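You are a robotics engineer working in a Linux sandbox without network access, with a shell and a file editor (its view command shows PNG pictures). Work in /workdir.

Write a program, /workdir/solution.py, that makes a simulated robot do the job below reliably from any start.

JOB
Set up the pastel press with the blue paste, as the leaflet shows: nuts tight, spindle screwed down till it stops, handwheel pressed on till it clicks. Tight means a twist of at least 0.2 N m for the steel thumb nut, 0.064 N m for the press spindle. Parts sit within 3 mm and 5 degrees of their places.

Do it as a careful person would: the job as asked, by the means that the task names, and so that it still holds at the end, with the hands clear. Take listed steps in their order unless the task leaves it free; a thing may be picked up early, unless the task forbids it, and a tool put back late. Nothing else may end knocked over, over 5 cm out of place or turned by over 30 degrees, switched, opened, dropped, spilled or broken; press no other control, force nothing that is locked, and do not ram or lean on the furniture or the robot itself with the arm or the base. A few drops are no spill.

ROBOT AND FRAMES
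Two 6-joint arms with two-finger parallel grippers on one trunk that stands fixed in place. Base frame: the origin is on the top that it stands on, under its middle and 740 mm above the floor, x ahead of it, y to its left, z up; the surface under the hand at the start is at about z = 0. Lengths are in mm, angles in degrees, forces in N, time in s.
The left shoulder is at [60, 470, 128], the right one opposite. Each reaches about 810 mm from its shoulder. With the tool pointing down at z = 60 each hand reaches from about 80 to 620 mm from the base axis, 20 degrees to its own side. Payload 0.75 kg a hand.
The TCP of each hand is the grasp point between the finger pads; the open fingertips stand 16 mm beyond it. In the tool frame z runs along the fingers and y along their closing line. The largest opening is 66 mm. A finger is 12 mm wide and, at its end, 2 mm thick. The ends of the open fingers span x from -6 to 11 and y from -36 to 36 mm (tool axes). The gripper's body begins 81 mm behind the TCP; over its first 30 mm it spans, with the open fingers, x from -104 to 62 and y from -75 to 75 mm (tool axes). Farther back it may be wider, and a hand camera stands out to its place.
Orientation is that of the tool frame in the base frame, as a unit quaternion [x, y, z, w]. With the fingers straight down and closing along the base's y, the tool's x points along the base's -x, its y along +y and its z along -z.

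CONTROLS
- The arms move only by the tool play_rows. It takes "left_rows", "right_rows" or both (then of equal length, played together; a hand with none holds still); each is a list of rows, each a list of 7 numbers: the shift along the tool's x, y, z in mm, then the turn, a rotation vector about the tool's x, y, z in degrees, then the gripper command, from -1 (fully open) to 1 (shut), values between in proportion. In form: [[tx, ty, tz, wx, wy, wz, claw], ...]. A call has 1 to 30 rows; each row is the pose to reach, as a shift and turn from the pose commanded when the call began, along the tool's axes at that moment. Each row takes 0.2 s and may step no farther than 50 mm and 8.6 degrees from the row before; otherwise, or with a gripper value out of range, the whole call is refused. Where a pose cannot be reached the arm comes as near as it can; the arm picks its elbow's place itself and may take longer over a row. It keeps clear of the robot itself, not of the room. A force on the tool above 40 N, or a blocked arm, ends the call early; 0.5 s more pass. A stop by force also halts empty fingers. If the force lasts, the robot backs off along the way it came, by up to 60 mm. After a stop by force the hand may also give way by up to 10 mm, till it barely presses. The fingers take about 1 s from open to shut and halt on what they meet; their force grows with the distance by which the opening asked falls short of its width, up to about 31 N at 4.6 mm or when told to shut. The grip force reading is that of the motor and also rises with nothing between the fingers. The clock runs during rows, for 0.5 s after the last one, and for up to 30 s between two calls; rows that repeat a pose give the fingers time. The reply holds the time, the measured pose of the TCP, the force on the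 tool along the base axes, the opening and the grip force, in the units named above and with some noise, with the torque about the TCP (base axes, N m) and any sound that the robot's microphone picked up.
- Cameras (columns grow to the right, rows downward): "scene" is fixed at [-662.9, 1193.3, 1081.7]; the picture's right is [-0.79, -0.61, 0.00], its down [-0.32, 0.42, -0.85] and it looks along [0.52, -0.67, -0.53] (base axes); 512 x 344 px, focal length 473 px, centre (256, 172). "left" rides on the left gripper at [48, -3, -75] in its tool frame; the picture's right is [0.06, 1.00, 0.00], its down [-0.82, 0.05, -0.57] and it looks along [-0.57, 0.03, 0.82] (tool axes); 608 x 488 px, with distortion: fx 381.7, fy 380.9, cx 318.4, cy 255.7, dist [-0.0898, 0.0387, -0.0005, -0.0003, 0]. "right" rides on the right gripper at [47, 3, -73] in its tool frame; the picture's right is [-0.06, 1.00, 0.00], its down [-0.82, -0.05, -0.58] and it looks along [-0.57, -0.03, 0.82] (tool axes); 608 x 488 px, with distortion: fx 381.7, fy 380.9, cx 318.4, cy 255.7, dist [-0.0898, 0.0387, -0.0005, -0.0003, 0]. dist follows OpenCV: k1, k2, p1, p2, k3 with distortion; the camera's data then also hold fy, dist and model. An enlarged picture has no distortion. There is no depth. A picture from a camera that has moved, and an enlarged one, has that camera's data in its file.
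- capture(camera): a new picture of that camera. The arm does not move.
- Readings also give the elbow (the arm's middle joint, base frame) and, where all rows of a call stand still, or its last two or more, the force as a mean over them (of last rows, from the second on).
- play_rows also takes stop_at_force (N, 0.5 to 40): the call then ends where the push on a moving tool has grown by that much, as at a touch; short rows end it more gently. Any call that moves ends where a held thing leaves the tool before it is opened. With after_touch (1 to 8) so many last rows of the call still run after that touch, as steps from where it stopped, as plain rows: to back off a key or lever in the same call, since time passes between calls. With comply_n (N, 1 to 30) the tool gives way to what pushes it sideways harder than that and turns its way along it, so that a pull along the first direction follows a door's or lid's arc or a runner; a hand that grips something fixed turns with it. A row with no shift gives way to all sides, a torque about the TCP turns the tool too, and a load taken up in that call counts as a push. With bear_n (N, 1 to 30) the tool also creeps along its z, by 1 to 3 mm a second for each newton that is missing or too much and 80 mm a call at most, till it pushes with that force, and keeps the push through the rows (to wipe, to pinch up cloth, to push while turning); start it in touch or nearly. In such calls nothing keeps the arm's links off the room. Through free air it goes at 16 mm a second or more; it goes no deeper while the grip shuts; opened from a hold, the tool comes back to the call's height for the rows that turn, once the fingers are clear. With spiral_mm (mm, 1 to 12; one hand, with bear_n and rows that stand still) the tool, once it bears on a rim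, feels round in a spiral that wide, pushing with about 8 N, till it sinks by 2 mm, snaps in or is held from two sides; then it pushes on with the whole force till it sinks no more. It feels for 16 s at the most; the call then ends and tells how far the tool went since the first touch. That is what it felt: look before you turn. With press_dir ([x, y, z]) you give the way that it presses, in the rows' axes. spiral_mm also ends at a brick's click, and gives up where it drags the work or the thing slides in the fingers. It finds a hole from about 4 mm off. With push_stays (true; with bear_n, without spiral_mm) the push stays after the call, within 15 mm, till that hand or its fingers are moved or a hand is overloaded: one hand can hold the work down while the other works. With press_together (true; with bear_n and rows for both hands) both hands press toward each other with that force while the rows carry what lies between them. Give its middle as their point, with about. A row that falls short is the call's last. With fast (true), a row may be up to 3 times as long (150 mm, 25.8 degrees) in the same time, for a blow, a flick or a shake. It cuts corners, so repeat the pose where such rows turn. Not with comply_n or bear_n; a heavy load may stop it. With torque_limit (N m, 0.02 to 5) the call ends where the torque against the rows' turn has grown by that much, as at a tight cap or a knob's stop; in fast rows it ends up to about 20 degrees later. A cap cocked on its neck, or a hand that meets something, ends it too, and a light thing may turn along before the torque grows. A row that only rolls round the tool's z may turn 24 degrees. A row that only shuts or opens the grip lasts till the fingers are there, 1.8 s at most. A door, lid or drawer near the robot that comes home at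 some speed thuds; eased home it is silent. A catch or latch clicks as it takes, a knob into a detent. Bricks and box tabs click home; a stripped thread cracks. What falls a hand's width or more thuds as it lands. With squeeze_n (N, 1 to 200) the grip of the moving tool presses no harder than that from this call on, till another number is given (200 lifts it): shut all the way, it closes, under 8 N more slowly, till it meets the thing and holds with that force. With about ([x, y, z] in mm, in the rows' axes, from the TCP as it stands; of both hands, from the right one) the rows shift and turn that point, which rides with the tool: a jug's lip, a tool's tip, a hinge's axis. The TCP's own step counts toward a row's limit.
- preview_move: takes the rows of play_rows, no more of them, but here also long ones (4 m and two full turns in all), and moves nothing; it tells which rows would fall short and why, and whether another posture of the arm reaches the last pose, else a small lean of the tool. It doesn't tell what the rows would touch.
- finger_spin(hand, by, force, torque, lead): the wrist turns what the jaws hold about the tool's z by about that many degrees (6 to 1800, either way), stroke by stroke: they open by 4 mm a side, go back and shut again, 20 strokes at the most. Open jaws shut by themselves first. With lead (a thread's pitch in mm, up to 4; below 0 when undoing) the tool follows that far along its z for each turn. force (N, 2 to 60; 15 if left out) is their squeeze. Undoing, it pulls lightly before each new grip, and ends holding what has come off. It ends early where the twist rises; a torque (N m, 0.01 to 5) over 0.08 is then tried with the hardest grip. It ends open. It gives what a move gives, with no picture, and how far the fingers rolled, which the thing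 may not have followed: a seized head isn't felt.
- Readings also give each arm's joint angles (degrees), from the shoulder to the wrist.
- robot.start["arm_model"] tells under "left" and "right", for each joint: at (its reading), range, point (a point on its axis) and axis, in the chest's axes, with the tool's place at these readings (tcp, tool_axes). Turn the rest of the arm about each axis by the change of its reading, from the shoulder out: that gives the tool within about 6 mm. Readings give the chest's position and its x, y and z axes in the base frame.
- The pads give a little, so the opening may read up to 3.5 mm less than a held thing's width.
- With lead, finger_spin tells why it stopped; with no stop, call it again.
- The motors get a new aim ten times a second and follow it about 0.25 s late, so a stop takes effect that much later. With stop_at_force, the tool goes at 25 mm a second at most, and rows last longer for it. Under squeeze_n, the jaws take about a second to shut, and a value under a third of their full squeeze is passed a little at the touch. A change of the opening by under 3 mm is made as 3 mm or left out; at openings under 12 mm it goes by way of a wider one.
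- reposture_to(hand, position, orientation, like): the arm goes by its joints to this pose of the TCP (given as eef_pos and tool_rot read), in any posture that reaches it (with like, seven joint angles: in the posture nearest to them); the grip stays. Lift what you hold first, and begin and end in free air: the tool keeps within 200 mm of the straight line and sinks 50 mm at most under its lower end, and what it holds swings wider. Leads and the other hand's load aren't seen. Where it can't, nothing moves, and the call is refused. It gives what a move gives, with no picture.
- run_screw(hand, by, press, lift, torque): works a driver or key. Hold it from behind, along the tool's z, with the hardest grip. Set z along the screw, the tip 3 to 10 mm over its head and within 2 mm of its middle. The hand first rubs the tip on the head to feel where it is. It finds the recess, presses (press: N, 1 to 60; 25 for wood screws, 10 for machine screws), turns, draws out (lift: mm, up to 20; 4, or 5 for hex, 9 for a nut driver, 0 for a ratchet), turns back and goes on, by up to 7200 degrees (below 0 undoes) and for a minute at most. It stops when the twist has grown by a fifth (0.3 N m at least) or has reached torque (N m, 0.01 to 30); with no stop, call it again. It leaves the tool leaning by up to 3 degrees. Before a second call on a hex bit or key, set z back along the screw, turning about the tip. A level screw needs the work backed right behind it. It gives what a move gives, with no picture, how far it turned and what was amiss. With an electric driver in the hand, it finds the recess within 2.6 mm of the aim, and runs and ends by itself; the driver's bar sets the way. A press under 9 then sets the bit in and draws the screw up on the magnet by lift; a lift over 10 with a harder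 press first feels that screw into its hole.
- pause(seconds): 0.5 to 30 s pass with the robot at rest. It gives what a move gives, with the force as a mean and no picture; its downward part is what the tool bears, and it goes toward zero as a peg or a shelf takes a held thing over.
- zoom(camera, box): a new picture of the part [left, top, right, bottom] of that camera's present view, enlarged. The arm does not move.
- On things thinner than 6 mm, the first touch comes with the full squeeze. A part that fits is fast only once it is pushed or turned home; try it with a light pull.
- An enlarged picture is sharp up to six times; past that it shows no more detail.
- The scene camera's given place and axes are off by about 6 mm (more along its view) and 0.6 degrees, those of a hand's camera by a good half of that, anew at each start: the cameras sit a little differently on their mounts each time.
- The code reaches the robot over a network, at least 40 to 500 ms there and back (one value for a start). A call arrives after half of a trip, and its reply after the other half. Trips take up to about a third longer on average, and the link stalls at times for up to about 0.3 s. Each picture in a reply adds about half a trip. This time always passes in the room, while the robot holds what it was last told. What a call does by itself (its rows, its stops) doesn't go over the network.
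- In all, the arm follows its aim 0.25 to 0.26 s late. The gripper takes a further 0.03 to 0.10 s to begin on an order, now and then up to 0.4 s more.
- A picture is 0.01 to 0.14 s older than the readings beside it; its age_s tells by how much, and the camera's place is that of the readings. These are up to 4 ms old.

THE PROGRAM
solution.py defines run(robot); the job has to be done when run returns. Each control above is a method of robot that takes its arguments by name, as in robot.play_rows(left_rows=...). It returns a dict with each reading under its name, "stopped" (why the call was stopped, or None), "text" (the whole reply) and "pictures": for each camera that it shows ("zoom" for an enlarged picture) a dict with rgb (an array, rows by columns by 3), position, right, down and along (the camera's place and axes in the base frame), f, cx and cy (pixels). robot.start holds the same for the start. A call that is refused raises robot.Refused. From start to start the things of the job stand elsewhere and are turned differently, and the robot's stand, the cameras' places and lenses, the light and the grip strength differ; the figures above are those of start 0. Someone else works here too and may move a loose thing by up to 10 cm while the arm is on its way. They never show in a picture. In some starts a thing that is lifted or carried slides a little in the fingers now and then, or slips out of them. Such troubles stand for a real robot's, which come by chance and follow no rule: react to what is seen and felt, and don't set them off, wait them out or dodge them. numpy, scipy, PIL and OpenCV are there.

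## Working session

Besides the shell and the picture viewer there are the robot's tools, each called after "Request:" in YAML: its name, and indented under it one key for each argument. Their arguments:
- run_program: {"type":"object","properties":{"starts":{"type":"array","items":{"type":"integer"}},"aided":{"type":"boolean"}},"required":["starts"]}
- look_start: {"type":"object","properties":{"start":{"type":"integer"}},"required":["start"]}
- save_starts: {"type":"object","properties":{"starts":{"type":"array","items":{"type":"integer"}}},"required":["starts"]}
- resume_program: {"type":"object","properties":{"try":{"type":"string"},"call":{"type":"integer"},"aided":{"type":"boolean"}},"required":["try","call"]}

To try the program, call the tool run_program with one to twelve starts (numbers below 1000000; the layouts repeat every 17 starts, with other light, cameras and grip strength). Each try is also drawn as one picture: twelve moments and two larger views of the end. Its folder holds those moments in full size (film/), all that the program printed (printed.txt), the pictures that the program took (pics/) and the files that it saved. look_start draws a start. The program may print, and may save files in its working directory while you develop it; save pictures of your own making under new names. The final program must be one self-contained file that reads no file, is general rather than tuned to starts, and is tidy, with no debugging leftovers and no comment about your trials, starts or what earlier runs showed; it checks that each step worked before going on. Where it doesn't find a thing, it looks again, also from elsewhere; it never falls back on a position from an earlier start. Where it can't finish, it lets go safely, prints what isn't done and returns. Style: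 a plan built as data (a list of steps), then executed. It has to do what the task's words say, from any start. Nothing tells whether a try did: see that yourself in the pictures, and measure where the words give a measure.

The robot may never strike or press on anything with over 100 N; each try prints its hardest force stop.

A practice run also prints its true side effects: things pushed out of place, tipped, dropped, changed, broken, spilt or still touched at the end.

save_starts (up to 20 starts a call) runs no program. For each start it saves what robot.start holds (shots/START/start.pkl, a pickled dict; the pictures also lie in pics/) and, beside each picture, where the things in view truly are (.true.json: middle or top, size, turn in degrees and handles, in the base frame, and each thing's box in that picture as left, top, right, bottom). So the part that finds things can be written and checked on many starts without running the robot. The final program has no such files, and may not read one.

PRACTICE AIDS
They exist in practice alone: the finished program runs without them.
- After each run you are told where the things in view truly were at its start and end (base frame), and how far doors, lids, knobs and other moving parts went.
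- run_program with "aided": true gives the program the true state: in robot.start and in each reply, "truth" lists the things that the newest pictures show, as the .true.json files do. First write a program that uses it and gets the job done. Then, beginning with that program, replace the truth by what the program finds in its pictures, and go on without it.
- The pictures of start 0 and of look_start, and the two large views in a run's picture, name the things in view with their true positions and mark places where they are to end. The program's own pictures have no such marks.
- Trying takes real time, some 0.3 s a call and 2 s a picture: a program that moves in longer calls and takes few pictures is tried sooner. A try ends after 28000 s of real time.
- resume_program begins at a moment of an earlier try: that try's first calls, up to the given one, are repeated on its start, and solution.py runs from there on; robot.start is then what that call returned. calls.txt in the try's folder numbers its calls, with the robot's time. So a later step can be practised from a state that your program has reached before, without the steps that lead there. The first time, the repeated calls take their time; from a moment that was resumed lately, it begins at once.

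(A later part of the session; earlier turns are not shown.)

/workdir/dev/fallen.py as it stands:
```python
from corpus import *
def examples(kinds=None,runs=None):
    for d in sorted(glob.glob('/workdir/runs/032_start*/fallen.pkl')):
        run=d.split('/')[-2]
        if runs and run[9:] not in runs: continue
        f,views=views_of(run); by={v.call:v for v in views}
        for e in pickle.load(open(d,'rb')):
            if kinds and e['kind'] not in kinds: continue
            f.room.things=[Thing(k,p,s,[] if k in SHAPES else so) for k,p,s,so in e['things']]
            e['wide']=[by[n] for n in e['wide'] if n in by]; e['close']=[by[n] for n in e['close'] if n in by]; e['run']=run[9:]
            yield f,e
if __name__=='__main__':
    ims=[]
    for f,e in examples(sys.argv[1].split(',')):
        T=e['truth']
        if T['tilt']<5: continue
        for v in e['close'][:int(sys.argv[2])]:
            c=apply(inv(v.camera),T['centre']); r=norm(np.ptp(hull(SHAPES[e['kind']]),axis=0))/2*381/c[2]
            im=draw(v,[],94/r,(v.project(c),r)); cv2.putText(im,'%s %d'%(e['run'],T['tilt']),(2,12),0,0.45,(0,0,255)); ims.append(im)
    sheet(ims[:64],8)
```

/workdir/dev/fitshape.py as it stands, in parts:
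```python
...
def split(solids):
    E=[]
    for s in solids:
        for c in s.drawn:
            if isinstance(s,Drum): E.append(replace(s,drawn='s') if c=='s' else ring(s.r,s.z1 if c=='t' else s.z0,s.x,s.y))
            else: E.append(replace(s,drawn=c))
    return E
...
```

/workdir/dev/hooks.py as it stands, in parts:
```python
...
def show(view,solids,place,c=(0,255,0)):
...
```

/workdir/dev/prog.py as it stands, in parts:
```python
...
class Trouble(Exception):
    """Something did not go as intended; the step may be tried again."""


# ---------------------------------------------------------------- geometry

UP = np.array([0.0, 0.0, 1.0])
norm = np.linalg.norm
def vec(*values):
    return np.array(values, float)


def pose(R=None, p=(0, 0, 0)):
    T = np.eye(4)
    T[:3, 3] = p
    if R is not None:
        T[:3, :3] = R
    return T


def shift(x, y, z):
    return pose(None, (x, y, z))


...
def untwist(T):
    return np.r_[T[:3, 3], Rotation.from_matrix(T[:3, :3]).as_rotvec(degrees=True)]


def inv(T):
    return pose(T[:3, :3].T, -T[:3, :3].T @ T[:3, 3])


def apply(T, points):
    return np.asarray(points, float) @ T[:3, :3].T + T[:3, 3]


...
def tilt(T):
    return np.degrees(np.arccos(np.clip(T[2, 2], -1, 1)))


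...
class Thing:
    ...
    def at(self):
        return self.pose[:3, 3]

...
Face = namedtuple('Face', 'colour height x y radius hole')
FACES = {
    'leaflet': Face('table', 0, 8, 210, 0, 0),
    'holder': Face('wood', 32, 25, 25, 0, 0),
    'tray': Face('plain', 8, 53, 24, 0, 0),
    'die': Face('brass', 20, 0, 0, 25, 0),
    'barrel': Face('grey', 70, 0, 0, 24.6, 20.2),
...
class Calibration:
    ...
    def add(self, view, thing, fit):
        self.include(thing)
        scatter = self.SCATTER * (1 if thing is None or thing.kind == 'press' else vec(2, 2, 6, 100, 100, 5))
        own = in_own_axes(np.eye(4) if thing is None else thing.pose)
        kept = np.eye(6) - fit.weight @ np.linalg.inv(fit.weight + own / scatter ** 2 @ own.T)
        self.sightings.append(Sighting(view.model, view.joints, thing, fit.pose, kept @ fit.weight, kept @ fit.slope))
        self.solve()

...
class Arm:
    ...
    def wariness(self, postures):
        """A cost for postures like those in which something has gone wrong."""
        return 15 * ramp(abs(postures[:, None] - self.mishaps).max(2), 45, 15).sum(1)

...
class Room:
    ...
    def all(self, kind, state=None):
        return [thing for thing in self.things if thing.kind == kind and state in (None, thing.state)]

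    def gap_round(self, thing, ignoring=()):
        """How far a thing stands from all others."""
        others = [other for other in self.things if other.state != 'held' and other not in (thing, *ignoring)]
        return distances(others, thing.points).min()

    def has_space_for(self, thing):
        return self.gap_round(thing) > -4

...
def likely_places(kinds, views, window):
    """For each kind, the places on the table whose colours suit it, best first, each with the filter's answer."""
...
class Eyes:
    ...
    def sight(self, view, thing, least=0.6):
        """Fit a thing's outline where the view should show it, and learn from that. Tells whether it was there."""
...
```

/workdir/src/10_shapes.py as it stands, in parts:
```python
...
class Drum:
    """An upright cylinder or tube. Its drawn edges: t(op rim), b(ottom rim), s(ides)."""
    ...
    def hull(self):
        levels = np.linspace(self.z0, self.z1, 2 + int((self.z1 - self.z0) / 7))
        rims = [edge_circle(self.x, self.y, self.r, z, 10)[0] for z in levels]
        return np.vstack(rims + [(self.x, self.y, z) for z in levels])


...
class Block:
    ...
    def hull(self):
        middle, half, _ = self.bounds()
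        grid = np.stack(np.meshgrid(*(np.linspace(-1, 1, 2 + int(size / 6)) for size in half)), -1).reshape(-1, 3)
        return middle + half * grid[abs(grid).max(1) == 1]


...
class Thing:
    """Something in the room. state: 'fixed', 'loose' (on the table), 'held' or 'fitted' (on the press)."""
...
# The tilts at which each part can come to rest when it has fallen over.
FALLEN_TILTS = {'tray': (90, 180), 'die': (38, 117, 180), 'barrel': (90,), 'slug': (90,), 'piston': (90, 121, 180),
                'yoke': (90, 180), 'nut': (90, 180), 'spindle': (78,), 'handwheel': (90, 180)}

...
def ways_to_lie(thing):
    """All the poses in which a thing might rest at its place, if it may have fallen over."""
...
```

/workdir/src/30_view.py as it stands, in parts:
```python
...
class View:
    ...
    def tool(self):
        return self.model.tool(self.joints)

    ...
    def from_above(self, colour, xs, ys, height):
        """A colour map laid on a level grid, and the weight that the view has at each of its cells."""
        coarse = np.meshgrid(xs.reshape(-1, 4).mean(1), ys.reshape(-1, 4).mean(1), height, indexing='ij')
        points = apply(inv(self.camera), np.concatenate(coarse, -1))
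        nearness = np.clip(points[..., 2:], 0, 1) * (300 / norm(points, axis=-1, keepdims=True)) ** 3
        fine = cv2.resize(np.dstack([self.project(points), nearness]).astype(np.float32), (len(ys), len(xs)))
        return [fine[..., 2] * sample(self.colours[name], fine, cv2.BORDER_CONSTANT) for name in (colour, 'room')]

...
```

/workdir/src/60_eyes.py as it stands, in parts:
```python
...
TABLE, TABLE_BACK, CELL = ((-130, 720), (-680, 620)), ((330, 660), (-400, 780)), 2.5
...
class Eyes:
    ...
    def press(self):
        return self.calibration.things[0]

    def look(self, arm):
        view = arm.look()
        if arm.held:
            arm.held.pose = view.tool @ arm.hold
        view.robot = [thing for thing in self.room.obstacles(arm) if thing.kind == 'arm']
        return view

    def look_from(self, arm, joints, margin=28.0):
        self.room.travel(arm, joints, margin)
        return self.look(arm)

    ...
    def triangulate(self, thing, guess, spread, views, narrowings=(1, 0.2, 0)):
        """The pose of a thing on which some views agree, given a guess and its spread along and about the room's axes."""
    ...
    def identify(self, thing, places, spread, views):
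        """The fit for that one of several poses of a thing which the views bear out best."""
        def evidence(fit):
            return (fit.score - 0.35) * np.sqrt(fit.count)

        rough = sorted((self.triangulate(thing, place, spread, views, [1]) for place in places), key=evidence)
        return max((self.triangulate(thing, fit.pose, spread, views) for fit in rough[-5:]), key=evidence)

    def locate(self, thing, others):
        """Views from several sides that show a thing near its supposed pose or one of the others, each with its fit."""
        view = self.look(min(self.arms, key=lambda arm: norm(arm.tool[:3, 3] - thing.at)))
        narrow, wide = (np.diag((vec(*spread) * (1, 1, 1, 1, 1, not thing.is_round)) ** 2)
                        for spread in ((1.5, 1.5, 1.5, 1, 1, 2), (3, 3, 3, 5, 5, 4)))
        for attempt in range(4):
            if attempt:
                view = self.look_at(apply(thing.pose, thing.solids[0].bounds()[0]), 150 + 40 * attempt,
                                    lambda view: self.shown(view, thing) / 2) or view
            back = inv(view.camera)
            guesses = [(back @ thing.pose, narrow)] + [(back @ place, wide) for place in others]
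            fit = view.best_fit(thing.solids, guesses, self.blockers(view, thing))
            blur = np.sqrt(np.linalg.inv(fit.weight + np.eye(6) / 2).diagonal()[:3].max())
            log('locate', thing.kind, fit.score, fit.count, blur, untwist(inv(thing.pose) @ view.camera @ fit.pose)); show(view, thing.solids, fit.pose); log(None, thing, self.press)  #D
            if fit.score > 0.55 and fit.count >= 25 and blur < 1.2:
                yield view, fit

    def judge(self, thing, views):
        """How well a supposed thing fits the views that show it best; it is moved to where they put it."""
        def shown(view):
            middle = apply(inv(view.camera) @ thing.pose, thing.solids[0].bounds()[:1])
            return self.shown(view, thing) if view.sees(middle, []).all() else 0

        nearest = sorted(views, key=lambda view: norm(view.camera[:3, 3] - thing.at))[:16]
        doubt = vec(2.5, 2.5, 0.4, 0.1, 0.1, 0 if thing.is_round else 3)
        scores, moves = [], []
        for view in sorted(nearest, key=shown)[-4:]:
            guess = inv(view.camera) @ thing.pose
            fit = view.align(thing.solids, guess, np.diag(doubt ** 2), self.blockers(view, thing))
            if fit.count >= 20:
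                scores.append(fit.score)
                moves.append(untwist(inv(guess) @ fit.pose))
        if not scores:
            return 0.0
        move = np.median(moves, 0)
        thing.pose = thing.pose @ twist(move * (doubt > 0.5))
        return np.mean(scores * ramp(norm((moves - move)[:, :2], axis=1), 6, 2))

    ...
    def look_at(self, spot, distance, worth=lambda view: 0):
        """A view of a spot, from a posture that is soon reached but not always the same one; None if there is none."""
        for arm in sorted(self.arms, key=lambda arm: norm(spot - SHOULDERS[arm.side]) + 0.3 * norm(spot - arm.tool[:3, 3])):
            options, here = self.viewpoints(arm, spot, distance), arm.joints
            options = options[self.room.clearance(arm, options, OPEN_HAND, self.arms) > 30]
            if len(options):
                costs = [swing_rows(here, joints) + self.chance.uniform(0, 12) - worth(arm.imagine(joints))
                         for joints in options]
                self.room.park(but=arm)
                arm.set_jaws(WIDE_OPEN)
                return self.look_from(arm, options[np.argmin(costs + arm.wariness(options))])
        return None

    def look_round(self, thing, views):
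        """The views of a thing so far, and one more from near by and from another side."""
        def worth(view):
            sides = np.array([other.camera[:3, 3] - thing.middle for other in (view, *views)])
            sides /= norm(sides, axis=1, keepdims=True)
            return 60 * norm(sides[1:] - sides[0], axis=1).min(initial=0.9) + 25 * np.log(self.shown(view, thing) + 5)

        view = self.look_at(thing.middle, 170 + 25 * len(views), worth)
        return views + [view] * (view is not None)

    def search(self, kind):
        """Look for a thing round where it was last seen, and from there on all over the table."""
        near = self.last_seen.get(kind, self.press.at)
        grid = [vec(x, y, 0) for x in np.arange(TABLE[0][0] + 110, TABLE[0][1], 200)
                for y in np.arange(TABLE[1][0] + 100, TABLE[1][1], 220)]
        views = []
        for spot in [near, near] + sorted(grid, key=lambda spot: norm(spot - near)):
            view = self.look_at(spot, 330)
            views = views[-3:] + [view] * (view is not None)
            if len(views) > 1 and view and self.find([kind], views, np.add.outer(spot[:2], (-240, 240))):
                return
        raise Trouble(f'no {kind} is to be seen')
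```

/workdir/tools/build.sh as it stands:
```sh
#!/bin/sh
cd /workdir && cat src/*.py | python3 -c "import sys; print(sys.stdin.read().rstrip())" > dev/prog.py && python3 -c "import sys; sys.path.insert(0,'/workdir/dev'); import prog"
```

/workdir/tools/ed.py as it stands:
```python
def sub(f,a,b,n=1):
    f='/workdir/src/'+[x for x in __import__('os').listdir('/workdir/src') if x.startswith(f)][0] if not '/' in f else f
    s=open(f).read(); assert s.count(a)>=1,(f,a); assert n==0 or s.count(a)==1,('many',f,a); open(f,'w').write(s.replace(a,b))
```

View /workdir/start0/pics/000_scene.png

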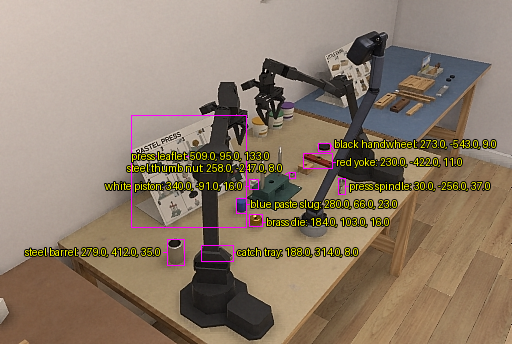

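```bash
cd /workdir && python3 - <<'P'
import sys; sys.path.insert(0,'tools')
from ed import sub
sub('60','''def likely_places(kinds, views, window):''','''def likely_places(kinds, views, window, faces=FACES):''')
sub('60','''view.from_above(FACES[kind].colour, xs, ys, FACES[kind].height)''','''view.from_above(faces[kind].colour, xs, ys, faces[kind].height)''')
sub('60','''face, shares = FACES[kind], coloured''','''face, shares = faces[kind], coloured''')
sub('10','''    'handwheel': Face('black', 14, 0, 0, 28.6, 0),
}
''','''    'handwheel': Face('black', 14, 0, 0, 28.6, 0),
}
FALLEN_FACES = {kind: face._replace(height=min(face.height, face.radius or face.y), hole=0)
                for kind, face in FACES.items()}
''')
P
sh tools/build.sh
cat > dev/candtest.py <<'P'
from fallen import *
from multiprocessing import Pool
def one(run):
    out=[]
    for f,e in examples(None,[run]):
        T=e['truth']; kind=e['kind']; s=''
        for faces in (FACES,FALLEN_FACES):
            P=likely_places([kind],e['wide'][:2],np.add.outer(e['near'][:2],(-240,240)),faces)[kind]
            P=[(t,a) for t,a in P if f.room.gap_round(t)>-8]
            s+=' | '+' '.join('%.2f@%d'%(a,norm(t.at[:2]-T['centre'][:2])) for t,a in P[:4]).ljust(36)
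        out.append('%9s %2s tilt %3d far %3d %s'%(kind,run,T['tilt'],norm((T['centre']-e['near'])[:2]),s))
    return out
if __name__=='__main__':
    cv2.setNumThreads(1)
    with Pool(2) as p: print('\n'.join(sorted(sum(p.map(one,[d.split('start')[1].split('/')[0] for d in glob.glob('/workdir/runs/032_*/fallen.pkl')],1),[]))))
P
cd dev && time OMP_NUM_THREADS=1 python3 candtest.py
```

```text
      die  0 tilt  38 far  40  | 0.91@2                               | 0.91@2                              
      die  1 tilt 180 far  99  | 0.93@3                               | 0.93@3                              
      die  4 tilt 180 far  65  | 0.91@3                               | 0.91@3                              
      die  9 tilt   0 far   2  | 0.68@5                               | 0.68@5                              
      die 10 tilt 180 far 105  | 0.94@0                               | 0.94@0                              
      die 12 tilt 180 far  67  | 0.89@6                               | 0.89@6                              
      die 13 tilt   0 far   8  | 0.92@4                               | 0.92@4                              
      die 14 tilt  38 far  40  | 0.78@2 0.27@22 0.26@17               | 0.78@2 0.27@22 0.26@17              
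      die 16 tilt  38 far  26  | 0.87@6                               | 0.87@6                              
      nut  0 tilt   0 far  16  | 0.83@3 0.74@98                       | 0.76@3 0.73@98                      
      nut  0 tilt 180 far  49  | 0.76@0 0.59@47 0.31@85 0.30@159      | 0.69@0 0.61@47 0.33@28 0.31@323     
      nut  1 tilt  90 far  20  | 0.88@141 0.41@1                      | 0.84@141 0.50@2                     
      nut  1 tilt 180 far  66  | 0.83@4 0.75@153                      | 0.86@4 0.70@153                     
      nut  4 tilt  90 far  51  | 0.44@3 0.34@288                      | 0.53@5 0.35@290                     
      nut  4 tilt 180 far  39  | 0.76@2                               | 0.73@2                              
      nut  5 tilt   0 far   4  | 0.84@0 0.44@203 0.41@185 0.36@175    | 0.81@3 0.47@208 0.42@188 0.39@179   
      nut  5 tilt 180 far  69  | 0.73@4 0.48@112 0.46@176 0.45@182    | 0.76@3 0.48@180 0.47@182 0.46@128   
      nut  9 tilt   0 far   6  | 0.86@5 0.66@246 0.43@289 0.42@237    | 0.82@5 0.67@248 0.49@291 0.43@237   
      nut  9 tilt 180 far  66  | 0.81@2                               | 0.77@2                              
      nut 10 tilt  90 far 138  | 0.88@64                              | 0.82@64                             
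      nut 10 tilt 180 far  63  | 0.85@81 0.75@4 0.29@277              | 0.77@82 0.75@4 0.33@277             
      nut 12 tilt  90 far  54  | 0.49@12 0.34@197 0.28@197 0.27@241   | 0.56@17 0.34@202 0.27@196           
      nut 12 tilt 180 far  79  |                                      |                                     
      nut 13 tilt   0 far  13  | 0.84@3 0.50@196 0.44@240 0.29@136    | 0.76@3 0.51@202 0.35@139 0.35@240   
      nut 14 tilt   0 far  11  | 0.83@3 0.81@160                      | 0.76@3 0.73@163                     
      nut 14 tilt 180 far 103  | 0.72@4                               | 0.69@4                              
      nut 16 tilt 180 far  38  | 0.85@4 0.79@163 0.44@312             | 0.79@4 0.76@166 0.41@313            
      nut 16 tilt 180 far 120  | 0.85@2 0.27@343                      | 0.80@4                              
     slug  0 tilt   0 far  19  | 0.73@8 0.66@19                       | 0.70@23 0.66@7                      
     slug  1 tilt   0 far  11  | 0.84@3                               | 0.71@4                              
     slug  4 tilt   0 far  27  | 0.73@2 0.36@21                       | 0.63@4 0.46@16                      
     slug  9 tilt   0 far  17  | 0.71@8 0.49@15                       | 0.61@5 0.53@18 0.29@35              
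     slug 10 tilt  90 far  47  | 0.70@22 0.70@2                       | 0.71@14 0.70@12                     
     slug 12 tilt   0 far  40  | 0.83@5 0.30@24                       | 0.77@4 0.34@18                      
     slug 14 tilt   0 far  26  | 0.76@4 0.57@16                       | 0.68@13 0.63@6                      
     slug 16 tilt   0 far   5  | 0.85@5                               | 0.32@17                             
     tray  0 tilt   0 far  30  | 0.83@2 0.48@35 0.47@38               | 0.83@2 0.48@35 0.47@38              
     tray  1 tilt   0 far  38  | 0.81@8 0.48@29 0.43@45 0.29@204      | 0.81@8 0.48@29 0.43@45 0.29@204     
     tray  4 tilt  90 far  38  | 0.77@9 0.51@38 0.47@36 0.31@244      | 0.77@9 0.51@38 0.47@36 0.31@244     
     tray  5 tilt   0 far   1  | 0.86@1 0.48@35 0.48@37 0.26@164      | 0.86@1 0.48@35 0.48@37 0.26@164     
     tray  9 tilt   0 far  36  | 0.86@7 0.53@40 0.50@30               | 0.86@7 0.53@40 0.50@30              
     tray 10 tilt 180 far  55  | 0.89@1 0.49@37 0.41@36               | 0.89@1 0.49@37 0.41@36              
     tray 12 tilt   0 far  22  | 0.83@0 0.51@36 0.47@35               | 0.83@0 0.51@36 0.47@35              
     tray 14 tilt   0 far  31  | 0.89@2 0.50@39 0.50@34               | 0.89@2 0.50@39 0.50@34              
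     tray 16 tilt 180 far 160  | 0.67@8 0.53@43 0.33@339              | 0.67@8 0.53@43 0.33@339             
     yoke  0 tilt   0 far  28  | 0.76@1 0.45@40 0.42@44 0.35@89       | 0.76@1 0.45@40 0.42@44 0.35@89      
     yoke  1 tilt   0 far  20  | 0.75@5 0.48@49 0.46@38 0.38@91       | 0.75@5 0.48@49 0.46@38 0.38@91      
     yoke  4 tilt 180 far  71  | 0.86@13 0.68@29 0.59@56 0.40@72      | 0.86@13 0.68@29 0.59@56 0.40@72     
     yoke  9 tilt   0 far  24  | 0.81@7 0.48@39 0.46@47 0.37@81       | 0.81@7 0.48@39 0.46@47 0.37@81      
     yoke 10 tilt  90 far  12  | 0.76@1 0.52@42 0.50@45 0.28@85       | 0.76@1 0.52@42 0.50@45 0.28@85      
     yoke 12 tilt 180 far  73  | 0.87@25 0.76@18 0.59@68 0.48@61      | 0.87@25 0.76@18 0.59@68 0.48@61     
     yoke 14 tilt  90 far  43  | 0.52@6 0.37@48 0.35@37               | 0.52@6 0.37@48 0.35@37              
     yoke 16 tilt  90 far  96  | 0.77@9 0.47@40 0.30@83               | 0.77@9 0.47@40 0.30@83              
   barrel  0 tilt  90 far  87  |                                      | 0.64@38 0.58@8 0.54@194 0.50@240    
   barrel  1 tilt   0 far   5  | 0.99@2                               | 0.56@101                            
   barrel  2 tilt  90 far  88  |                                      | 0.54@11                             
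   barrel  4 tilt   0 far  20  | 0.78@1 0.25@159                      | 0.58@164 0.53@173 0.38@165          
   barrel  5 tilt  90 far 153  | 0.27@44                              | 0.54@21 0.51@285 0.47@34 0.34@222   
   barrel  9 tilt   0 far  36  | 0.87@5 0.27@258                      | 0.42@264 0.38@246 0.37@284 0.31@304 
   barrel 10 tilt  90 far 135  |                                      | 0.37@246 0.29@84 0.27@12 0.27@232   
   barrel 12 tilt  90 far  49  |                                      | 0.61@23 0.56@164 0.56@8 0.55@136    
   barrel 13 tilt  90 far  92  | 0.35@201 0.30@242 0.29@177 0.26@179  | 0.67@21 0.67@12                     
   barrel 14 tilt  90 far  35  |                                      | 0.55@0                              
   barrel 16 tilt  90 far  59  |                                      | 0.46@2 0.35@32 0.31@204 0.27@235    
   piston  0 tilt   0 far   2  | 0.74@3 0.38@145                      | 0.74@3 0.38@145                     
   piston  1 tilt   0 far  15  | 0.93@2 0.40@217 0.37@230 0.30@217    | 0.93@2 0.40@217 0.37@230 0.30@217   
   piston  4 tilt   0 far  22  | 0.89@2                               | 0.89@2                              
   piston  9 tilt   0 far  20  | 0.89@1                               | 0.89@1                              
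   piston 10 tilt   0 far  21  | 0.91@3 0.29@254                      | 0.91@3 0.29@254                     
   piston 12 tilt   0 far  23  | 0.89@8 0.65@188 0.58@189 0.33@143    | 0.89@8 0.65@188 0.58@189 0.33@143   
   piston 13 tilt   0 far  13  | 0.90@3 0.60@153 0.46@137 0.38@120    | 0.90@3 0.60@153 0.46@137 0.38@120   
   piston 14 tilt   0 far  24  | 0.86@0 0.58@110 0.54@146 0.33@117    | 0.86@0 0.58@110 0.54@146 0.33@117   
   piston 16 tilt   0 far  50  | 0.81@6 0.27@252                      | 0.81@6 0.27@252                     
  spindle  0 tilt  78 far 133  | 0.34@72 0.31@241 0.28@301 0.27@209   | 0.68@233                            
  spindle  1 tilt  78 far 194  | 0.60@330 0.47@28 0.46@339 0.44@316   | 0.60@16 0.54@410 0.41@147 0.38@395  
  spindle  4 tilt  78 far  77  | 0.35@27 0.30@274 0.28@392            | 0.45@16                             
  spindle  5 tilt 100 far  88  | 0.43@131                             | 0.54@3 0.26@31                      
  spindle  9 tilt  78 far  48  | 0.33@16                              | 0.50@11                             
  spindle 10 tilt  78 far  68  | 0.49@19 0.47@294 0.41@337 0.38@175   | 0.63@19 0.31@306 0.26@14            
  spindle 12 tilt  78 far  24  | 0.53@95 0.50@313 0.49@178 0.43@15    | 0.55@24 0.48@226 0.46@171 0.41@223  
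  spindle 13 tilt  78 far   7  | 0.58@241 0.53@165 0.52@149 0.46@25   | 0.72@175 0.59@14 0.25@20            
  spindle 14 tilt  78 far  65  | 0.52@117 0.41@248 0.40@205 0.39@275  | 0.52@20 0.36@153 0.35@351 0.34@300  
  spindle 16 tilt  78 far 137  | 0.58@276 0.52@81 0.49@221 0.44@19    | 0.87@62 0.70@230 0.66@31 0.31@355   
handwheel  0 tilt   0 far  79  | 0.93@1 0.27@20 0.26@19               | 0.93@1 0.27@20 0.26@19              
handwheel  1 tilt 180 far 142  | 0.79@5 0.34@25                       | 0.79@5 0.34@25                      
handwheel  2 tilt  16 far  70  | 0.88@2                               | 0.88@2                              
handwheel  3 tilt   0 far 538  |                                      |                                     
handwheel  4 tilt   0 far  68  | 0.92@3 0.29@16 0.25@18               | 0.92@3 0.29@16 0.25@18              
handwheel  5 tilt  90 far 199  |                                      |                                     
handwheel  9 tilt   0 far  19  | 0.95@6 0.26@14 0.26@25               | 0.95@6 0.26@14 0.26@25              
handwheel 10 tilt   0 far  87  | 0.80@1 0.34@21 0.28@19               | 0.80@1 0.34@21 0.28@19              
handwheel 12 tilt   0 far  27  | 0.94@8 0.26@28                       | 0.94@8 0.26@28                      
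handwheel 13 tilt 180 far  96  | 0.93@3 0.27@21 0.26@17               | 0.93@3 0.27@21 0.26@17              
handwheel 14 tilt   0 far  64  | 0.95@3 0.27@19                       | 0.95@3 0.27@19                      
handwheel 16 tilt  90 far  25  | 0.29@2                               | 0.29@2                              
real	0m13.386s
user	0m20.301s
sys	0m0.541s
```

```bash
cd /workdir && python3 - <<'P'
import sys; sys.path.insert(0,'tools')
from ed import sub
sub('00','''    """Something did not go as intended; the step may be tried again."""
''','''    """Something did not go as intended; the step may be tried again."""


class Impasse(Exception):
    """The job cannot be finished."""
''')
sub('10','''FALLEN_FACES = {kind: face._replace(height=min(face.height, face.radius or face.y), hole=0)
                for kind, face in FACES.items()}
''','''FALLEN_FACES = {**FACES, 'barrel': Face('plain', 32, 35, 22, 0, 0), 'nut': Face('grey', 16, 0, 0, 11, 0),
                'spindle': Face('grey', 18, 0, 0, 11, 0), 'handwheel': Face('black', 35, 27, 10, 0, 0)}
''')
sub('10','''FALLEN_TILTS = {'tray': (90, 180), 'die': (38, 117, 180), 'barrel': (90,), 'slug': (90,), 'piston': (90, 121, 180),
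                'yoke': (90, 180), 'nut': (90, 180), 'spindle': (78,), 'handwheel': (90, 180)}''','''FALLEN_TILTS = {'tray': (90,), 'die': (38, 117, 180), 'barrel': (90,), 'slug': (90,), 'piston': (90, 121, 180),
                'yoke': (90, 180), 'nut': (90, 180), 'spindle': (78, 100), 'handwheel': (90, 180)}''')
s=open('src/60_eyes.py').read()
i=s.index('    def search(self, kind):')
s=s[:i]+'''    def suspects(self, kind, views, spot, reach):
        """Things of a kind, upright or fallen, that the views' colours suggest on free ground near a spot; best first."""
        window = np.add.outer(spot[:2], (-reach, reach))
        places = [entry for faces in (FACES, FALLEN_FACES) for entry in likely_places([kind], views, window, faces)[kind]]
        return [thing for thing, _ in sorted(places, key=lambda entry: -entry[1]) if self.room.gap_round(thing) > -9]

    def examine(self, suspect):
        """Look at a suspected thing from near by. If it is there, it is added to the room just as it lies."""
        views = self.look_round(suspect, self.look_round(suspect, []))
        for thing in self.suspects(suspect.kind, views, suspect.at, 110)[:3]:
            fit = self.identify(thing, ways_to_lie(thing), vec(5, 5, 1, 2, 2, 7 if thing.is_round else 4), views)
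            log('examine', thing.kind, thing.at, fit.score, fit.count, tilt(fit.pose), fit.pose[:3, 3])  #D
            if fit.score > 0.58:
                thing.pose = fit.pose
                self.room.things.append(thing)
                return True
        return False

    def search(self, kind):
        """Look for a thing round where it was last seen, and from there on all over the table."""
        near = self.last_seen.get(kind, self.press.at)
        grid = [vec(x, y, 0) for x in np.arange(TABLE[0][0] + 110, TABLE[0][1], 200)
                for y in np.arange(TABLE[1][0] + 100, TABLE[1][1], 220)]
        views, tried = [], []
        for spot in 2 * ([near] * 3 + sorted(grid, key=lambda spot: norm(spot - near))):
            views = views[-3:] + self.look_at(spot, 330)
            for thing in self.suspects(kind, views, spot, 240)[:3 * (len(views) > 1)]:
                if all(norm(thing.at - place) > 30 for place in tried[-12:]):
                    tried.append(thing.at)
                    if self.examine(thing):
                        return
        raise Impasse(f'no {kind} is to be seen')

'''
s=s.replace('''        """A view of a spot, from a posture that is soon reached but not always the same one; None if there is none."""''','''        """A list with one view of a spot, from a posture that is soon reached but not always the same; or with none."""''')
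s=s.replace('''                return self.look_from(arm, options[np.argmin(costs + arm.wariness(options))])
        return None
''','''                return [self.look_from(arm, options[np.argmin(costs + arm.wariness(options))])]
        return []
''')
s=s.replace('''        view = self.look_at(thing.middle, 170 + 25 * len(views), worth)
        return views + [view] * (view is not None)
''','''        return views + self.look_at(thing.middle, 170 + 25 * len(views), worth)
''')
i=s.index('    def locate(self, thing, others):'); j=s.index('    def judge(self')
s=s[:i]+'''    def locate(self, thing, others):
        """Where a thing is, near its supposed pose or one of the others, by ever more views; each time with the last."""
        views = [self.look(min(self.arms, key=lambda arm: norm(arm.tool[:3, 3] - thing.at)))]
        for attempt in range(4):
            views = self.look_round(thing, views) if attempt else views
            fit = self.triangulate(thing, thing.pose, vec(1.5, 1.5, 1.5, 1, 1, 2 * (not thing.is_round)), views)
            rival = self.identify(thing, others, vec(3, 3, 3, 5, 5, 4 * (not thing.is_round)), views)
            fit = rival if rival.score > fit.score + 0.12 else fit
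            blur = np.sqrt(np.linalg.inv(fit.weight).diagonal()[:3].max())
            log('locate', thing.kind, fit.score, fit.count, blur, fit is rival, untwist(inv(thing.pose) @ fit.pose)); show(views[-1], thing.solids, inv(views[-1].camera) @ fit.pose); log(None, thing, self.press)  #D
            if fit.score > 0.55 and blur < 1.2:
                yield fit.pose, views[-1]

'''+s[j:]
open('src/60_eyes.py','w').write(s)
P
sh tools/build.sh
cat > dev/examtest.py <<'P'
from fallen import *
from multiprocessing import Pool
import time
def one(run):
    out=[]
    for f,e in examples(KINDS,[run]):
        T=e['truth']; kind=e['kind']; t0=time.time()
        P=f.eyes.suspects(kind,e['wide'][:2],e['near'],240)
        s=' '.join('%d'%(norm(t.at[:2]-T['centre'][:2])) for t in P[:5]).ljust(20)
        P=f.eyes.suspects(kind,e['wide'][:3],e['near'],240)
        s+='| '+' '.join('%d'%(norm(t.at[:2]-T['centre'][:2])) for t in P[:5]).ljust(20)
        near=[t for t in P if norm(t.at[:2]-T['centre'][:2])<45]
        spot=near[0].at if near else np.array(T['centre'])
        views=e['close'][:2]
        for thing in f.eyes.suspects(kind,views,spot,110)[:3]:
            s+=' | %d'%norm(thing.at[:2]-T['centre'][:2])
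            if FULL:
                fit=f.eyes.identify(thing, ways_to_lie(thing), vec(5, 5, 1, 2, 2, 7 if thing.is_round else 4), views)
                mid=apply(fit.pose,(0,0,hull(thing.solids)[:,2].max()/2))
                s+=' %.2f/%d t%d e%.1f'%(fit.score,fit.count,tilt(fit.pose),norm(mid-T['centre']))
                if fit.score>0.58:
                    s+=' ok' if abs(tilt(fit.pose)-T['tilt'])<8 and norm(mid-T['centre'])<6 else ' XXXX'; break
        out.append('%9s %2s tilt %3d far %3d %s %.0fs'%(kind,run,T['tilt'],norm((T['centre']-e['near'])[:2]),s,time.time()-t0))
    return out
KINDS=sys.argv[1].split(',') if sys.argv[1]!='all' else None; FULL=len(sys.argv)>2
if __name__=='__main__':
    cv2.setNumThreads(1)
    with Pool(2) as p: print('\n'.join(sorted(sum(p.map(one,[d.split('start')[1].split('/')[0] for d in glob.glob('/workdir/runs/032_*/fallen.pkl')],1),[]))))
P
cd dev && time OMP_NUM_THREADS=1 python3 examtest.py barrel,spindle,nut,handwheel,yoke,slug 1
```

```text
      nut  0 tilt   0 far  16 3 1 96 98 241       | 1 1 98 98 241        | 3 0.93/201 t0 e2.8 ok 7s
      nut  0 tilt 180 far  49 0 0 48 142 47       | 0 0 47 142 47        | 82 0.95/112 t0 e83.4 XXXX 5s
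      nut  1 tilt  90 far  20 141 139 3 1 292     | 139 139 4 2 172      | 1 0.81/276 t90 e3.9 ok 7s
      nut  1 tilt 180 far  66 6 4 154 153 119     | 4 6 153 153 121      | 5 0.74/281 t178 e4.3 ok 7s
      nut  4 tilt  90 far  51 3 105 107 3 120     | 3 105 107 120 3      | 3 0.73/271 t86 e2.7 ok 8s
      nut  4 tilt 180 far  39 2 2                 | 2 0                  | 3 0.77/281 t179 e2.7 ok 9s
      nut  5 tilt   0 far   4 0 0 206 185 203     | 0 0 204 185 203      | 2 0.89/211 t1 e1.4 ok 9s
      nut  5 tilt 180 far  69 6 4 110 183 160     | 6 4 110 183 158      | 3 0.67/281 t179 e1.5 ok 9s
      nut  9 tilt   0 far   6 5 4 246 291 244     | 5 5 246 312 226      | 5 0.89/201 t0 e5.1 ok 8s
      nut  9 tilt 180 far  66 2 2                 | 2 2                  | 2 0.76/144 t179 e4.4 ok 3s
      nut 10 tilt  90 far 138 64 64 267           | 64 64 267            | 61 0.58/74 t92 e64.0 XXXX 5s
      nut 10 tilt 180 far  63 81 6 81 4 274       | 81 6 81 4 274        | 81 0.95/64 t0 e81.3 XXXX 4s
      nut 12 tilt  90 far  54 9 12 239 198 311    | 9 12 236 198 311     | 8 0.79/250 t89 e8.1 XXXX 7s
      nut 12 tilt 180 far  79                     |                      0s
      nut 13 tilt   0 far  13 3 3 240 196 196     | 3 3 240 196 196      | 3 0.87/199 t0 e4.3 ok 9s
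      nut 14 tilt   0 far  11 3 3 160 160         | 3 3 160 160 206      | 3 0.88/213 t0 e3.5 ok 8s
      nut 14 tilt 180 far 103 6 4 237             | 6 4 234              | 4 0.85/283 t179 e3.9 ok 7s
      nut 16 tilt 180 far  38 4 163 4 163 311     | 4 163 4 163 311      | 4 0.77/254 t179 e4.8 ok 8s
      nut 16 tilt 180 far 120 2 2 369 343 343     | 2 2 384 353 343      | 4 0.71/279 t179 e4.8 ok 7s
     slug  0 tilt   0 far  19 8 8 19 19           | 8 8 17 17            | 2 0.85/416 t0 e2.9 ok 11s
     slug  1 tilt   0 far  11 3 3                 | 3 3                  | 4 0.81/418 t0 e2.5 ok 10s
     slug  4 tilt   0 far  27 2 2 21 21           | 2 2 21 21            | 7 0.84/414 t0 e3.3 ok 11s
     slug  9 tilt   0 far  17 8 8 15 15           | 9 9 12 12            | 6 0.88/430 t0 e5.4 ok 10s
     slug 10 tilt  90 far  47 22 22 2 2           | 3 3 20 20            | 3 0.83/507 t89 e1.1 ok 11s
     slug 12 tilt   0 far  40 5 5 24 24           | 5 5 25 25            | 5 0.78/399 t0 e5.7 ok 11s
     slug 14 tilt   0 far  26 4 4 16 16           | 4 4 16 16            | 4 0.85/415 t0 e2.3 ok 11s
     slug 16 tilt   0 far   5 5 5                 | 5 5                  | 5 0.77/394 t0 e4.9 ok 12s
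     yoke  0 tilt   0 far  28 1 1 40 40 44        | 1 1 40 40 44         | 3 0.96/919 t0 e1.8 ok 5s
     yoke  1 tilt   0 far  20 5 5 49 49 38        | 5 5 49 49 38         | 4 0.94/967 t0 e4.0 ok 6s
     yoke  4 tilt 180 far  71 13 13 29 29 56      | 13 13 29 29 56       | 4 0.98/925 t179 e2.9 ok 6s
     yoke  9 tilt   0 far  24 7 7 39 39 47        | 7 7 39 39 47         | 6 0.91/866 t0 e6.7 XXXX 5s
     yoke 10 tilt  90 far  12 1 1 42 42 45        | 1 1 42 42 45         | 9 0.99/959 t90 e1.1 ok 6s
     yoke 12 tilt 180 far  73 25 25 18 18 68      | 22 22 20 20 66       | 6 0.96/882 t179 e7.3 XXXX 6s
     yoke 14 tilt  90 far  43 6 6 48 48 37        | 8 8 48 48 39         | 8 0.94/885 t90 e3.3 ok 5s
     yoke 16 tilt  90 far  96 9 9 40 40 83        | 9 9 41 41 91         | 4 0.95/986 t90 e1.2 ok 5s
   barrel  0 tilt  90 far  87 17 203 229 13 178   | 203 17 233 13 47     | 3 0.87/571 t89 e3.3 ok 11s
   barrel  1 tilt   0 far   5 2 101 97            | 2 99 94              | 2 0.80/540 t0 e2.5 ok 11s
   barrel  2 tilt  90 far  88 11 20 172           | 11 20 174            | 10 0.86/610 t89 e1.7 ok 13s
   barrel  4 tilt   0 far  20 1 153 160 256 154   | 1 160 154 256 171    | 1 0.85/544 t0 e2.2 ok 12s
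   barrel  5 tilt  90 far 153 8 191 33 29 213     | 10 30 292 213 312    | 10 0.90/600 t89 e0.9 ok 14s
   barrel  9 tilt   0 far  36 5 259 288 229 317   | 5 259 288 229 317    | 5 0.90/567 t0 e4.6 ok 12s
   barrel 10 tilt  90 far 135 77 247 79 50 119    | 77 247 119 79 324    | 17 0.85/642 t90 e1.1 ok 12s
   barrel 12 tilt  90 far  49 147 6 174 24 121    | 147 5 174 220 27     | 14 0.93/670 t90 e5.1 ok 12s
   barrel 13 tilt  90 far  92 4 34 26 201 242     | 4 34 26              | 6 0.90/611 t89 e2.3 ok 12s
   barrel 14 tilt  90 far  35 5 35 203            | 3 33 239             | 84 0.21/326 t89 e73.2 | 114 0.24/163 t92 e107.3 | 5 0.90/518 t89 e2.3 ok 28s
   barrel 16 tilt  90 far  59 11 20 310 278 335   | 13 19 303            | 16 0.83/642 t89 e5.4 ok 13s
  spindle  0 tilt  78 far 133 230 107 72 241 30   | 229 20 107 246 9     | 34 0.72/348 t76 e2.9 ok 16s
  spindle  1 tilt  78 far 194 17 330 143 391 28   | 17 314 378 143 172   | 18 0.64/372 t77 e3.3 ok 16s
  spindle  4 tilt  78 far  77 14 298 27 274 13    | 14 296 16 15 390     | 23 0.70/371 t77 e2.6 ok 16s
  spindle  5 tilt 100 far  88 9 131 50 26         | 9 131 50 26          | 17 0.72/295 t99 e1.1 ok 16s
  spindle  9 tilt  78 far  48 11 222 16 19        | 11 224 14 19 257     | 14 0.73/349 t77 e5.0 ok 16s
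  spindle 10 tilt  78 far  68 19 19 294 326 337   | 19 203 19 294 326    | 19 0.74/323 t77 e1.7 ok 18s
  spindle 12 tilt  78 far  24 21 95 221 313 178   | 226 21 97 221 313    | 87 0.43/86 t101 e101.9 | 18 0.75/328 t77 e5.5 ok 27s
  spindle 13 tilt  78 far   7 173 14 241 165 149  | 173 14 241 165 149   | 110 0.50/28 t99 e121.6 | 11 0.76/350 t77 e2.9 ok 25s
  spindle 14 tilt  78 far  65 18 117 346 150 248  | 18 346 150 119 205   | 18 0.72/375 t76 e1.6 ok 16s
  spindle 16 tilt  78 far 137 24 63 227 276 81    | 63 24 229 195 22     | 60 0.30/110 t100 e82.7 | 26 0.67/301 t77 e3.9 ok 26s
handwheel  0 tilt   0 far  79 1 18 16 20 19       | 1 16 18 20 19        | 3 0.93/373 t0 e2.4 ok 11s
handwheel  1 tilt 180 far 142 5 64 36 51 25       | 7 64 53 27 25        | 4 0.93/734 t179 e3.7 ok 12s
handwheel  2 tilt  16 far  70 2 11 17             | 2 11 17              | 2 0.39/362 t2 e3.7 | 30 0.32/377 t1 e6.1 | 42 0.20/305 t90 e45.2 34s
handwheel  3 tilt   0 far 538                     |                      1s
handwheel  4 tilt   0 far  68 3 15 13 16 18       | 3 15 13 16 18        | 3 0.93/368 t0 e3.2 ok 12s
handwheel  5 tilt  90 far 199 8 20                | 11 18                | 4 0.86/397 t89 e1.4 ok 14s
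handwheel  9 tilt   0 far  19 6 10 17 14 25       | 6 11 16 14 25        | 6 0.92/364 t0 e6.5 XXXX 13s
handwheel 10 tilt   0 far  87 1 9 34 21 264       | 3 31 19 7 262        | 1 0.92/347 t0 e1.3 ok 13s
handwheel 12 tilt   0 far  27 8 8 28              | 8 8 28 12            | 8 0.92/364 t0 e9.0 XXXX 12s
handwheel 13 tilt 180 far  96 3 8 19 21 17        | 3 9 18 21 17         | 5 0.87/693 t179 e4.9 ok 12s
handwheel 14 tilt   0 far  64 3 10 17 19          | 3 10 17 18 22        | 2 0.92/372 t0 e3.2 ok 12s
handwheel 16 tilt  90 far  25 2 2                 | 2 1                  | 3 0.85/232 t90 e3.2 ok 5s
real	6m32.771s
user	11m57.870s
sys	0m19.249s
```

```bash
cd /workdir && grep -H -B3 "has left the fingers" runs/0[12]*/log.txt runs/03[01]*/log.txt | cut -c1-170 | head -80; grep -h "left the fingers" runs/030*/printed.txt
```

```text
runs/028_start9/log.txt-[120] route [0, np.int32(60), np.int32(1)] 20 28.72 [ 70.12 124.42 114.47] [40.   10.49]
runs/028_start9/log.txt-[122]    ! stopped in row 11 (left hand): the held thing left the tool; the commanded pose is now the measured one ['heard: thud']
runs/028_start9/log.txt-[122]    ! cut short stopped in row 11 (left hand): the held thing left the tool; the commanded pose is now the measured one
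runs/028_start9/log.txt:[122] TROUBLE the die has left the fingers
--
runs/029_start11/log.txt-[131] route [0, np.int32(19), np.int32(1)] 7 21.04 [ 82.88 133.01 136.72] [39.42 20.14]
runs/029_start11/log.txt-[132]    ! stopped in row 19 (left hand): the held thing left the tool; the commanded pose is now the measured one []
runs/029_start11/log.txt-[132]    ! cut short stopped in row 19 (left hand): the held thing left the tool; the commanded pose is now the measured one
runs/029_start11/log.txt:[132] TROUBLE the die has left the fingers
--
runs/029_start14/log.txt-[284] route [0, np.int32(1)] 1 13.3 [ 64.54 253.96] [40. 40.]
runs/029_start14/log.txt-[285]    ! stopped in row 7 (right hand): the held thing left the tool; the commanded pose is now the measured one []
runs/029_start14/log.txt-[285]    ! cut short stopped in row 7 (right hand): the held thing left the tool; the commanded pose is now the measured one
runs/029_start14/log.txt:[285] TROUBLE the nut has left the fingers
--
runs/031_start16/log.txt-[123] gripped [0.62 1.19 0.19] 38.4 30.2 [ 0.  -0.4 -0.7]
runs/031_start16/log.txt-[124]    ! stopped in row 6 (left hand): the held thing left the tool; the commanded pose is now the measured one []
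runs/031_start16/log.txt-[124]    ! cut short stopped in row 6 (left hand): the held thing left the tool; the commanded pose is now the measured one
runs/031_start16/log.txt:[124] TROUBLE the die has left the fingers
--
runs/031_start17/log.txt-[238] route [0, np.int32(1)] 5 24.98 [ 61.91 248.34] [22.95 40.  ]
runs/031_start17/log.txt-[239]    ! stopped in row 6 (right hand): the held thing left the tool; the commanded pose is now the measured one []
runs/031_start17/log.txt-[239]    ! cut short stopped in row 6 (right hand): the held thing left the tool; the commanded pose is now the measured one
runs/031_start17/log.txt:[239] TROUBLE the yoke has left the fingers
--
runs/031_start8/log.txt-[185] gripped [-0.83  1.18 -0.14] 38.8 33.2 [ 0.4 -1.9 -0.2]
runs/031_start8/log.txt-[186]    ! stopped in row 8 (left hand): the held thing left the tool; the commanded pose is now the measured one []
runs/031_start8/log.txt-[186]    ! cut short stopped in row 8 (left hand): the held thing left the tool; the commanded pose is now the measured one
runs/031_start8/log.txt:[186] TROUBLE the die has left the fingers
--
runs/031_start8/log.txt-[498] gripped [-0.91  2.04 -0.07] 26.7 33.7 [ 0.3  0.7 -0.1]
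runs/031_start8/log.txt-[499]    ! stopped in row 6 (right hand): the held thing left the tool; the commanded pose is now the measured one []
runs/031_start8/log.txt-[499]    ! cut short stopped in row 6 (right hand): the held thing left the tool; the commanded pose is now the measured one
runs/031_start8/log.txt:[499] TROUBLE the spindle has left the fingers
```

```bash
cd /workdir && cat > tmp/t20.py <<'P'
import sys; sys.path.insert(0,'/workdir/dev')
from fallen import *
for f,e in examples(['handwheel'],['2']):
    T=e['truth']; views=e['close'][:2]
    th=f.eyes.suspects('handwheel',views,np.array(T['centre']),110)[0]
    for sp in ((5,5,1,2,2,7),(5,5,3,5,5,7),(5,5,6,10,10,7)):
        fit=f.eyes.identify(th,ways_to_lie(th),vec(*sp),views); print(sp,fit.score,fit.count,tilt(fit.pose),fit.pose[:3,3],T['centre'])
P
python3 tmp/t20.py
```

```text
(5, 5, 1, 2, 2, 7) 0.3884297520661157 363 2.547817827257354 [ 151.06 -338.27   -0.51] [150.0, -337.0, 12.0]
(5, 5, 3, 5, 5, 7) 0.39058171745152354 361 7.652293057388585 [ 152.44 -339.43   -0.39] [150.0, -337.0, 12.0]
(5, 5, 6, 10, 10, 7) 0.4973958333333333 384 15.12301155709761 [ 152.9  -338.81    3.05] [150.0, -337.0, 12.0]
```

```bash
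cd /workdir && python3 - <<'P'
import sys; sys.path.insert(0,'tools')
from ed import sub
sub('60','''        return [thing for thing, _ in sorted(places, key=lambda entry: -entry[1]) if self.room.gap_round(thing) > -9]''',
'''        return [thing for thing, _ in sorted(places, key=lambda entry: -entry[1]) if self.room.is_free(thing.at, 6)]''')
sub('60','''            if fit.score > 0.58:
                thing.pose = fit.pose
                self.room.things.append(thing)''','''            thing.pose = fit.pose
            if fit.score > 0.58 and fit.count > 100 and self.room.has_space_for(thing):
                self.room.things.append(thing)''')
sub('55','''    def obstacles(self''','''    def is_free(self, spot, radius, ignoring=()):
        """Whether nothing stands within a circle on the table."""
        return self.gap_round(Thing('space', shift(*spot[:2], 0), 'loose', [Drum(radius, 0, 40)]), ignoring) > 0

    def obstacles(self''')
sub('70','''        press = self.room.all('press')[0]
        space = [Drum(norm(thing.points - thing.middle, axis=1).max(), 0, 40)]
''','''        press, radius = self.room.all('press')[0], norm(thing.points - thing.middle, axis=1).max()
''')
sub('70','''            if self.room.gap_round(Thing('space', shift(*spot, 0), 'loose', space), (thing,)) > 25:''','''            if all(self.room.is_free(spot, reach, (thing,)) for reach in (radius / 2, radius, radius + 25)):''')
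sub('80','''        raise Trouble(f'it was not possible to {step.title}')''','''        raise Impasse(f'it was not possible to {step.title}')''')
sub('80','''    except Trouble as trouble:
        print(f'Stopped because''','''    except (Trouble, Impasse) as trouble:
        print(f'Stopped because''')
sub('80','''        for view, fit in islice(self.eyes.locate(part, others), 2):
            seen = view.camera @ fit.pose
''','''        for seen, view in self.eyes.locate(part, others):
''')
sub('80','''                self.eyes.calibration.add(view, part, fit)
                return True''','''                self.eyes.sight(view, part, 0.55)
                return True''')
sub('00','''from itertools import islice
''','')
sub('80','''        for _ in range(6):
            log('   slide\'''','''        for _ in range(14):
            log('   slide\'''')
P
sh tools/build.sh; grep -h "slide \[" runs/031*/log.txt | cut -c1-100 | head -70
```

```text
[102]    slide [-3.76 -0.81 -0.21] [-2.5  5.7  0. ]
[103]    slide [-1.75 -0.87 -0.09] [-2.6  7.4  0. ]
[104]    slide [ 0.45 -0.46 -0.1 ] [-2.8  6.2 -0.5]
[105]    slide [ 1.86 -0.69 -0.16] [-3.8  6.5  0. ]
[106]    slide [ 1.68 -1.39  0.01] [-4.9  8.   1.1]
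[107]    slide [ 1.75 -1.66  0.01] [-7.   9.5  1.8]
[109]    slide [-2.83 -0.59 -0.06] [-2.6  5.3 -0.4]
[110]    slide [-0.7  -0.94  0.37] [-3.   6.7  0.4]
[111]    slide [-0.45 -0.91  0.11] [-4.5  8.1  0.1]
[112]    slide [-0.55 -0.86  0.07] [-6.7 10.9  1.3]
[113]    slide [-0.59 -0.88 -0.04] [-8.7 10.9  2.3]
[102]    slide [-2.02 -0.91 -0.09] [-4.   7.2  0.1]
[103]    slide [-0.47 -0.9  -0.21] [-2.5  5.9  0.1]
[104]    slide [ 0.43 -1.19 -0.09] [-4.6  7.3  1.3]
[105]    slide [ 0.26 -1.76 -0.03] [-5.5 10.2  2. ]
[106]    slide [ 0.29 -1.79 -0.44] [-7.2 10.7  2. ]
[107]    slide [ 0.34 -1.66 -0.73] [-9.5 13.5  3.1]
[104]    slide [-3.3   1.61  0.41] [-1.4 -5.1  2.2]
[105]    slide [-0.25  1.03  0.44] [-1.9 -4.4  0.3]
[106]    slide [0.49 1.43 0.34] [-3.  -5.   1.2]
[107]    slide [0.52 1.65 0.25] [-5.3 -5.5  1.2]
[108]    slide [ 0.39  1.82 -0.09] [-9.4 -6.5  1.9]
[101]    slide [-2.32  0.7   0.04] [-3.9  9.7  0.6]
[102]    slide [-1.08  0.77 -0.2 ] [-3.4 10.3  0.8]
[103]    slide [-0.77  0.6  -0.13] [-4.5  7.7  0.9]
[104]    slide [-0.91  0.48 -0.61] [-7.7 10.9  0.9]
[105]    slide [-0.6  -0.03 -0.54] [-7.7 13.6  1.3]
[106]    slide [-0.51 -0.42 -0.63] [-9.2 12.3  1.6]
[112]    slide [-3.53 -0.22 -0.22] [-3.2  3.8  0.2]
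[113]    slide [-1.43 -0.41  0.17] [-3.2  3.4  0.7]
[114]    slide [ 1.68 -0.59 -0.2 ] [-2.5  4.7 -0.4]
[115]    slide [ 2.95 -0.58 -0.38] [-3.   5.3 -0.4]
[116]    slide [ 4.73 -0.25 -0.21] [-3.   4.   0.6]
[117]    slide [ 8.4  -0.11 -0.35] [-3.4  3.2  0.4]
[105]    slide [-4.54  0.18 -0.03] [-4.3 -6.8  0. ]
[106]    slide [-1.41  0.17 -0.04] [-3.9 -6.8  0.6]
[107]    slide [0.28 0.23 0.06] [-3.5 -6.   1.5]
[108]    slide [ 1.03  0.38 -0.2 ] [-5.8 -9.   1.2]
[109]    slide [ 1.12  0.54 -0.08] [-8.  -8.2  1.6]
[110]    slide [ 1.12  0.86 -0.41] [ -9.6 -11.1   2. ]
[105]    slide [-3.17 -0.56  0.24] [-3.2  3.3  1.1]
[106]    slide [-1.   -0.62  0.39] [-2.3  3.2  1.1]
[107]    slide [ 0.34 -1.2   0.17] [-5.3  4.8  1.6]
[108]    slide [ 0.34 -1.16 -0.03] [-6.7  6.2  1.8]
[109]    slide [ 0.38 -1.28 -0.29] [-10.8   8.8   3.9]
[107]    slide [-3.61 -0.62  0.15] [-3.  -3.3  2.3]
[108]    slide [-1.15 -1.08  0.05] [-1.4 -3.7 -0.4]
[109]    slide [ 0.57 -0.39  0.16] [-2.  -4.8 -0.2]
[110]    slide [ 3.68 -0.23  0.2 ] [-2.7 -4.9  0.7]
[111]    slide [ 5.19 -0.4   0.08] [-3.6 -3.8  2.9]
[112]    slide [8.11 0.25 0.14] [-2.9 -3.4  2.4]
[167]    slide [-3.36 -0.45 -0.08] [-2.1  3.8  0.5]
[168]    slide [-1.11 -0.76 -0.02] [-3.   3.7  0.2]
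[169]    slide [ 0.95 -1.04  0.02] [-3.6  5.1  0. ]
[170]    slide [ 1.02 -1.34 -0.18] [-5.   4.2  0.7]
[171]    slide [ 0.96 -1.57 -0.23] [-6.7  5.9  0.9]
[172]    slide [ 0.9  -1.59 -0.39] [-7.6  8.8  2.7]
[102]    slide [-3.31  1.04  0.34] [-3.1  7.9  0. ]
[103]    slide [-1.13  1.13  0.2 ] [-2.4  7.4  0.1]
[104]    slide [1.34 0.38 0.39] [-4.8  8.1 -0.2]
[105]    slide [1.44 0.17 0.41] [-4.5  7.1 -0.3]
[106]    slide [ 1.42 -0.54  0.05] [-6.2  8.5  0.6]
[107]    slide [ 1.45 -0.61 -0.02] [-8.4  8.6  0.7]
```

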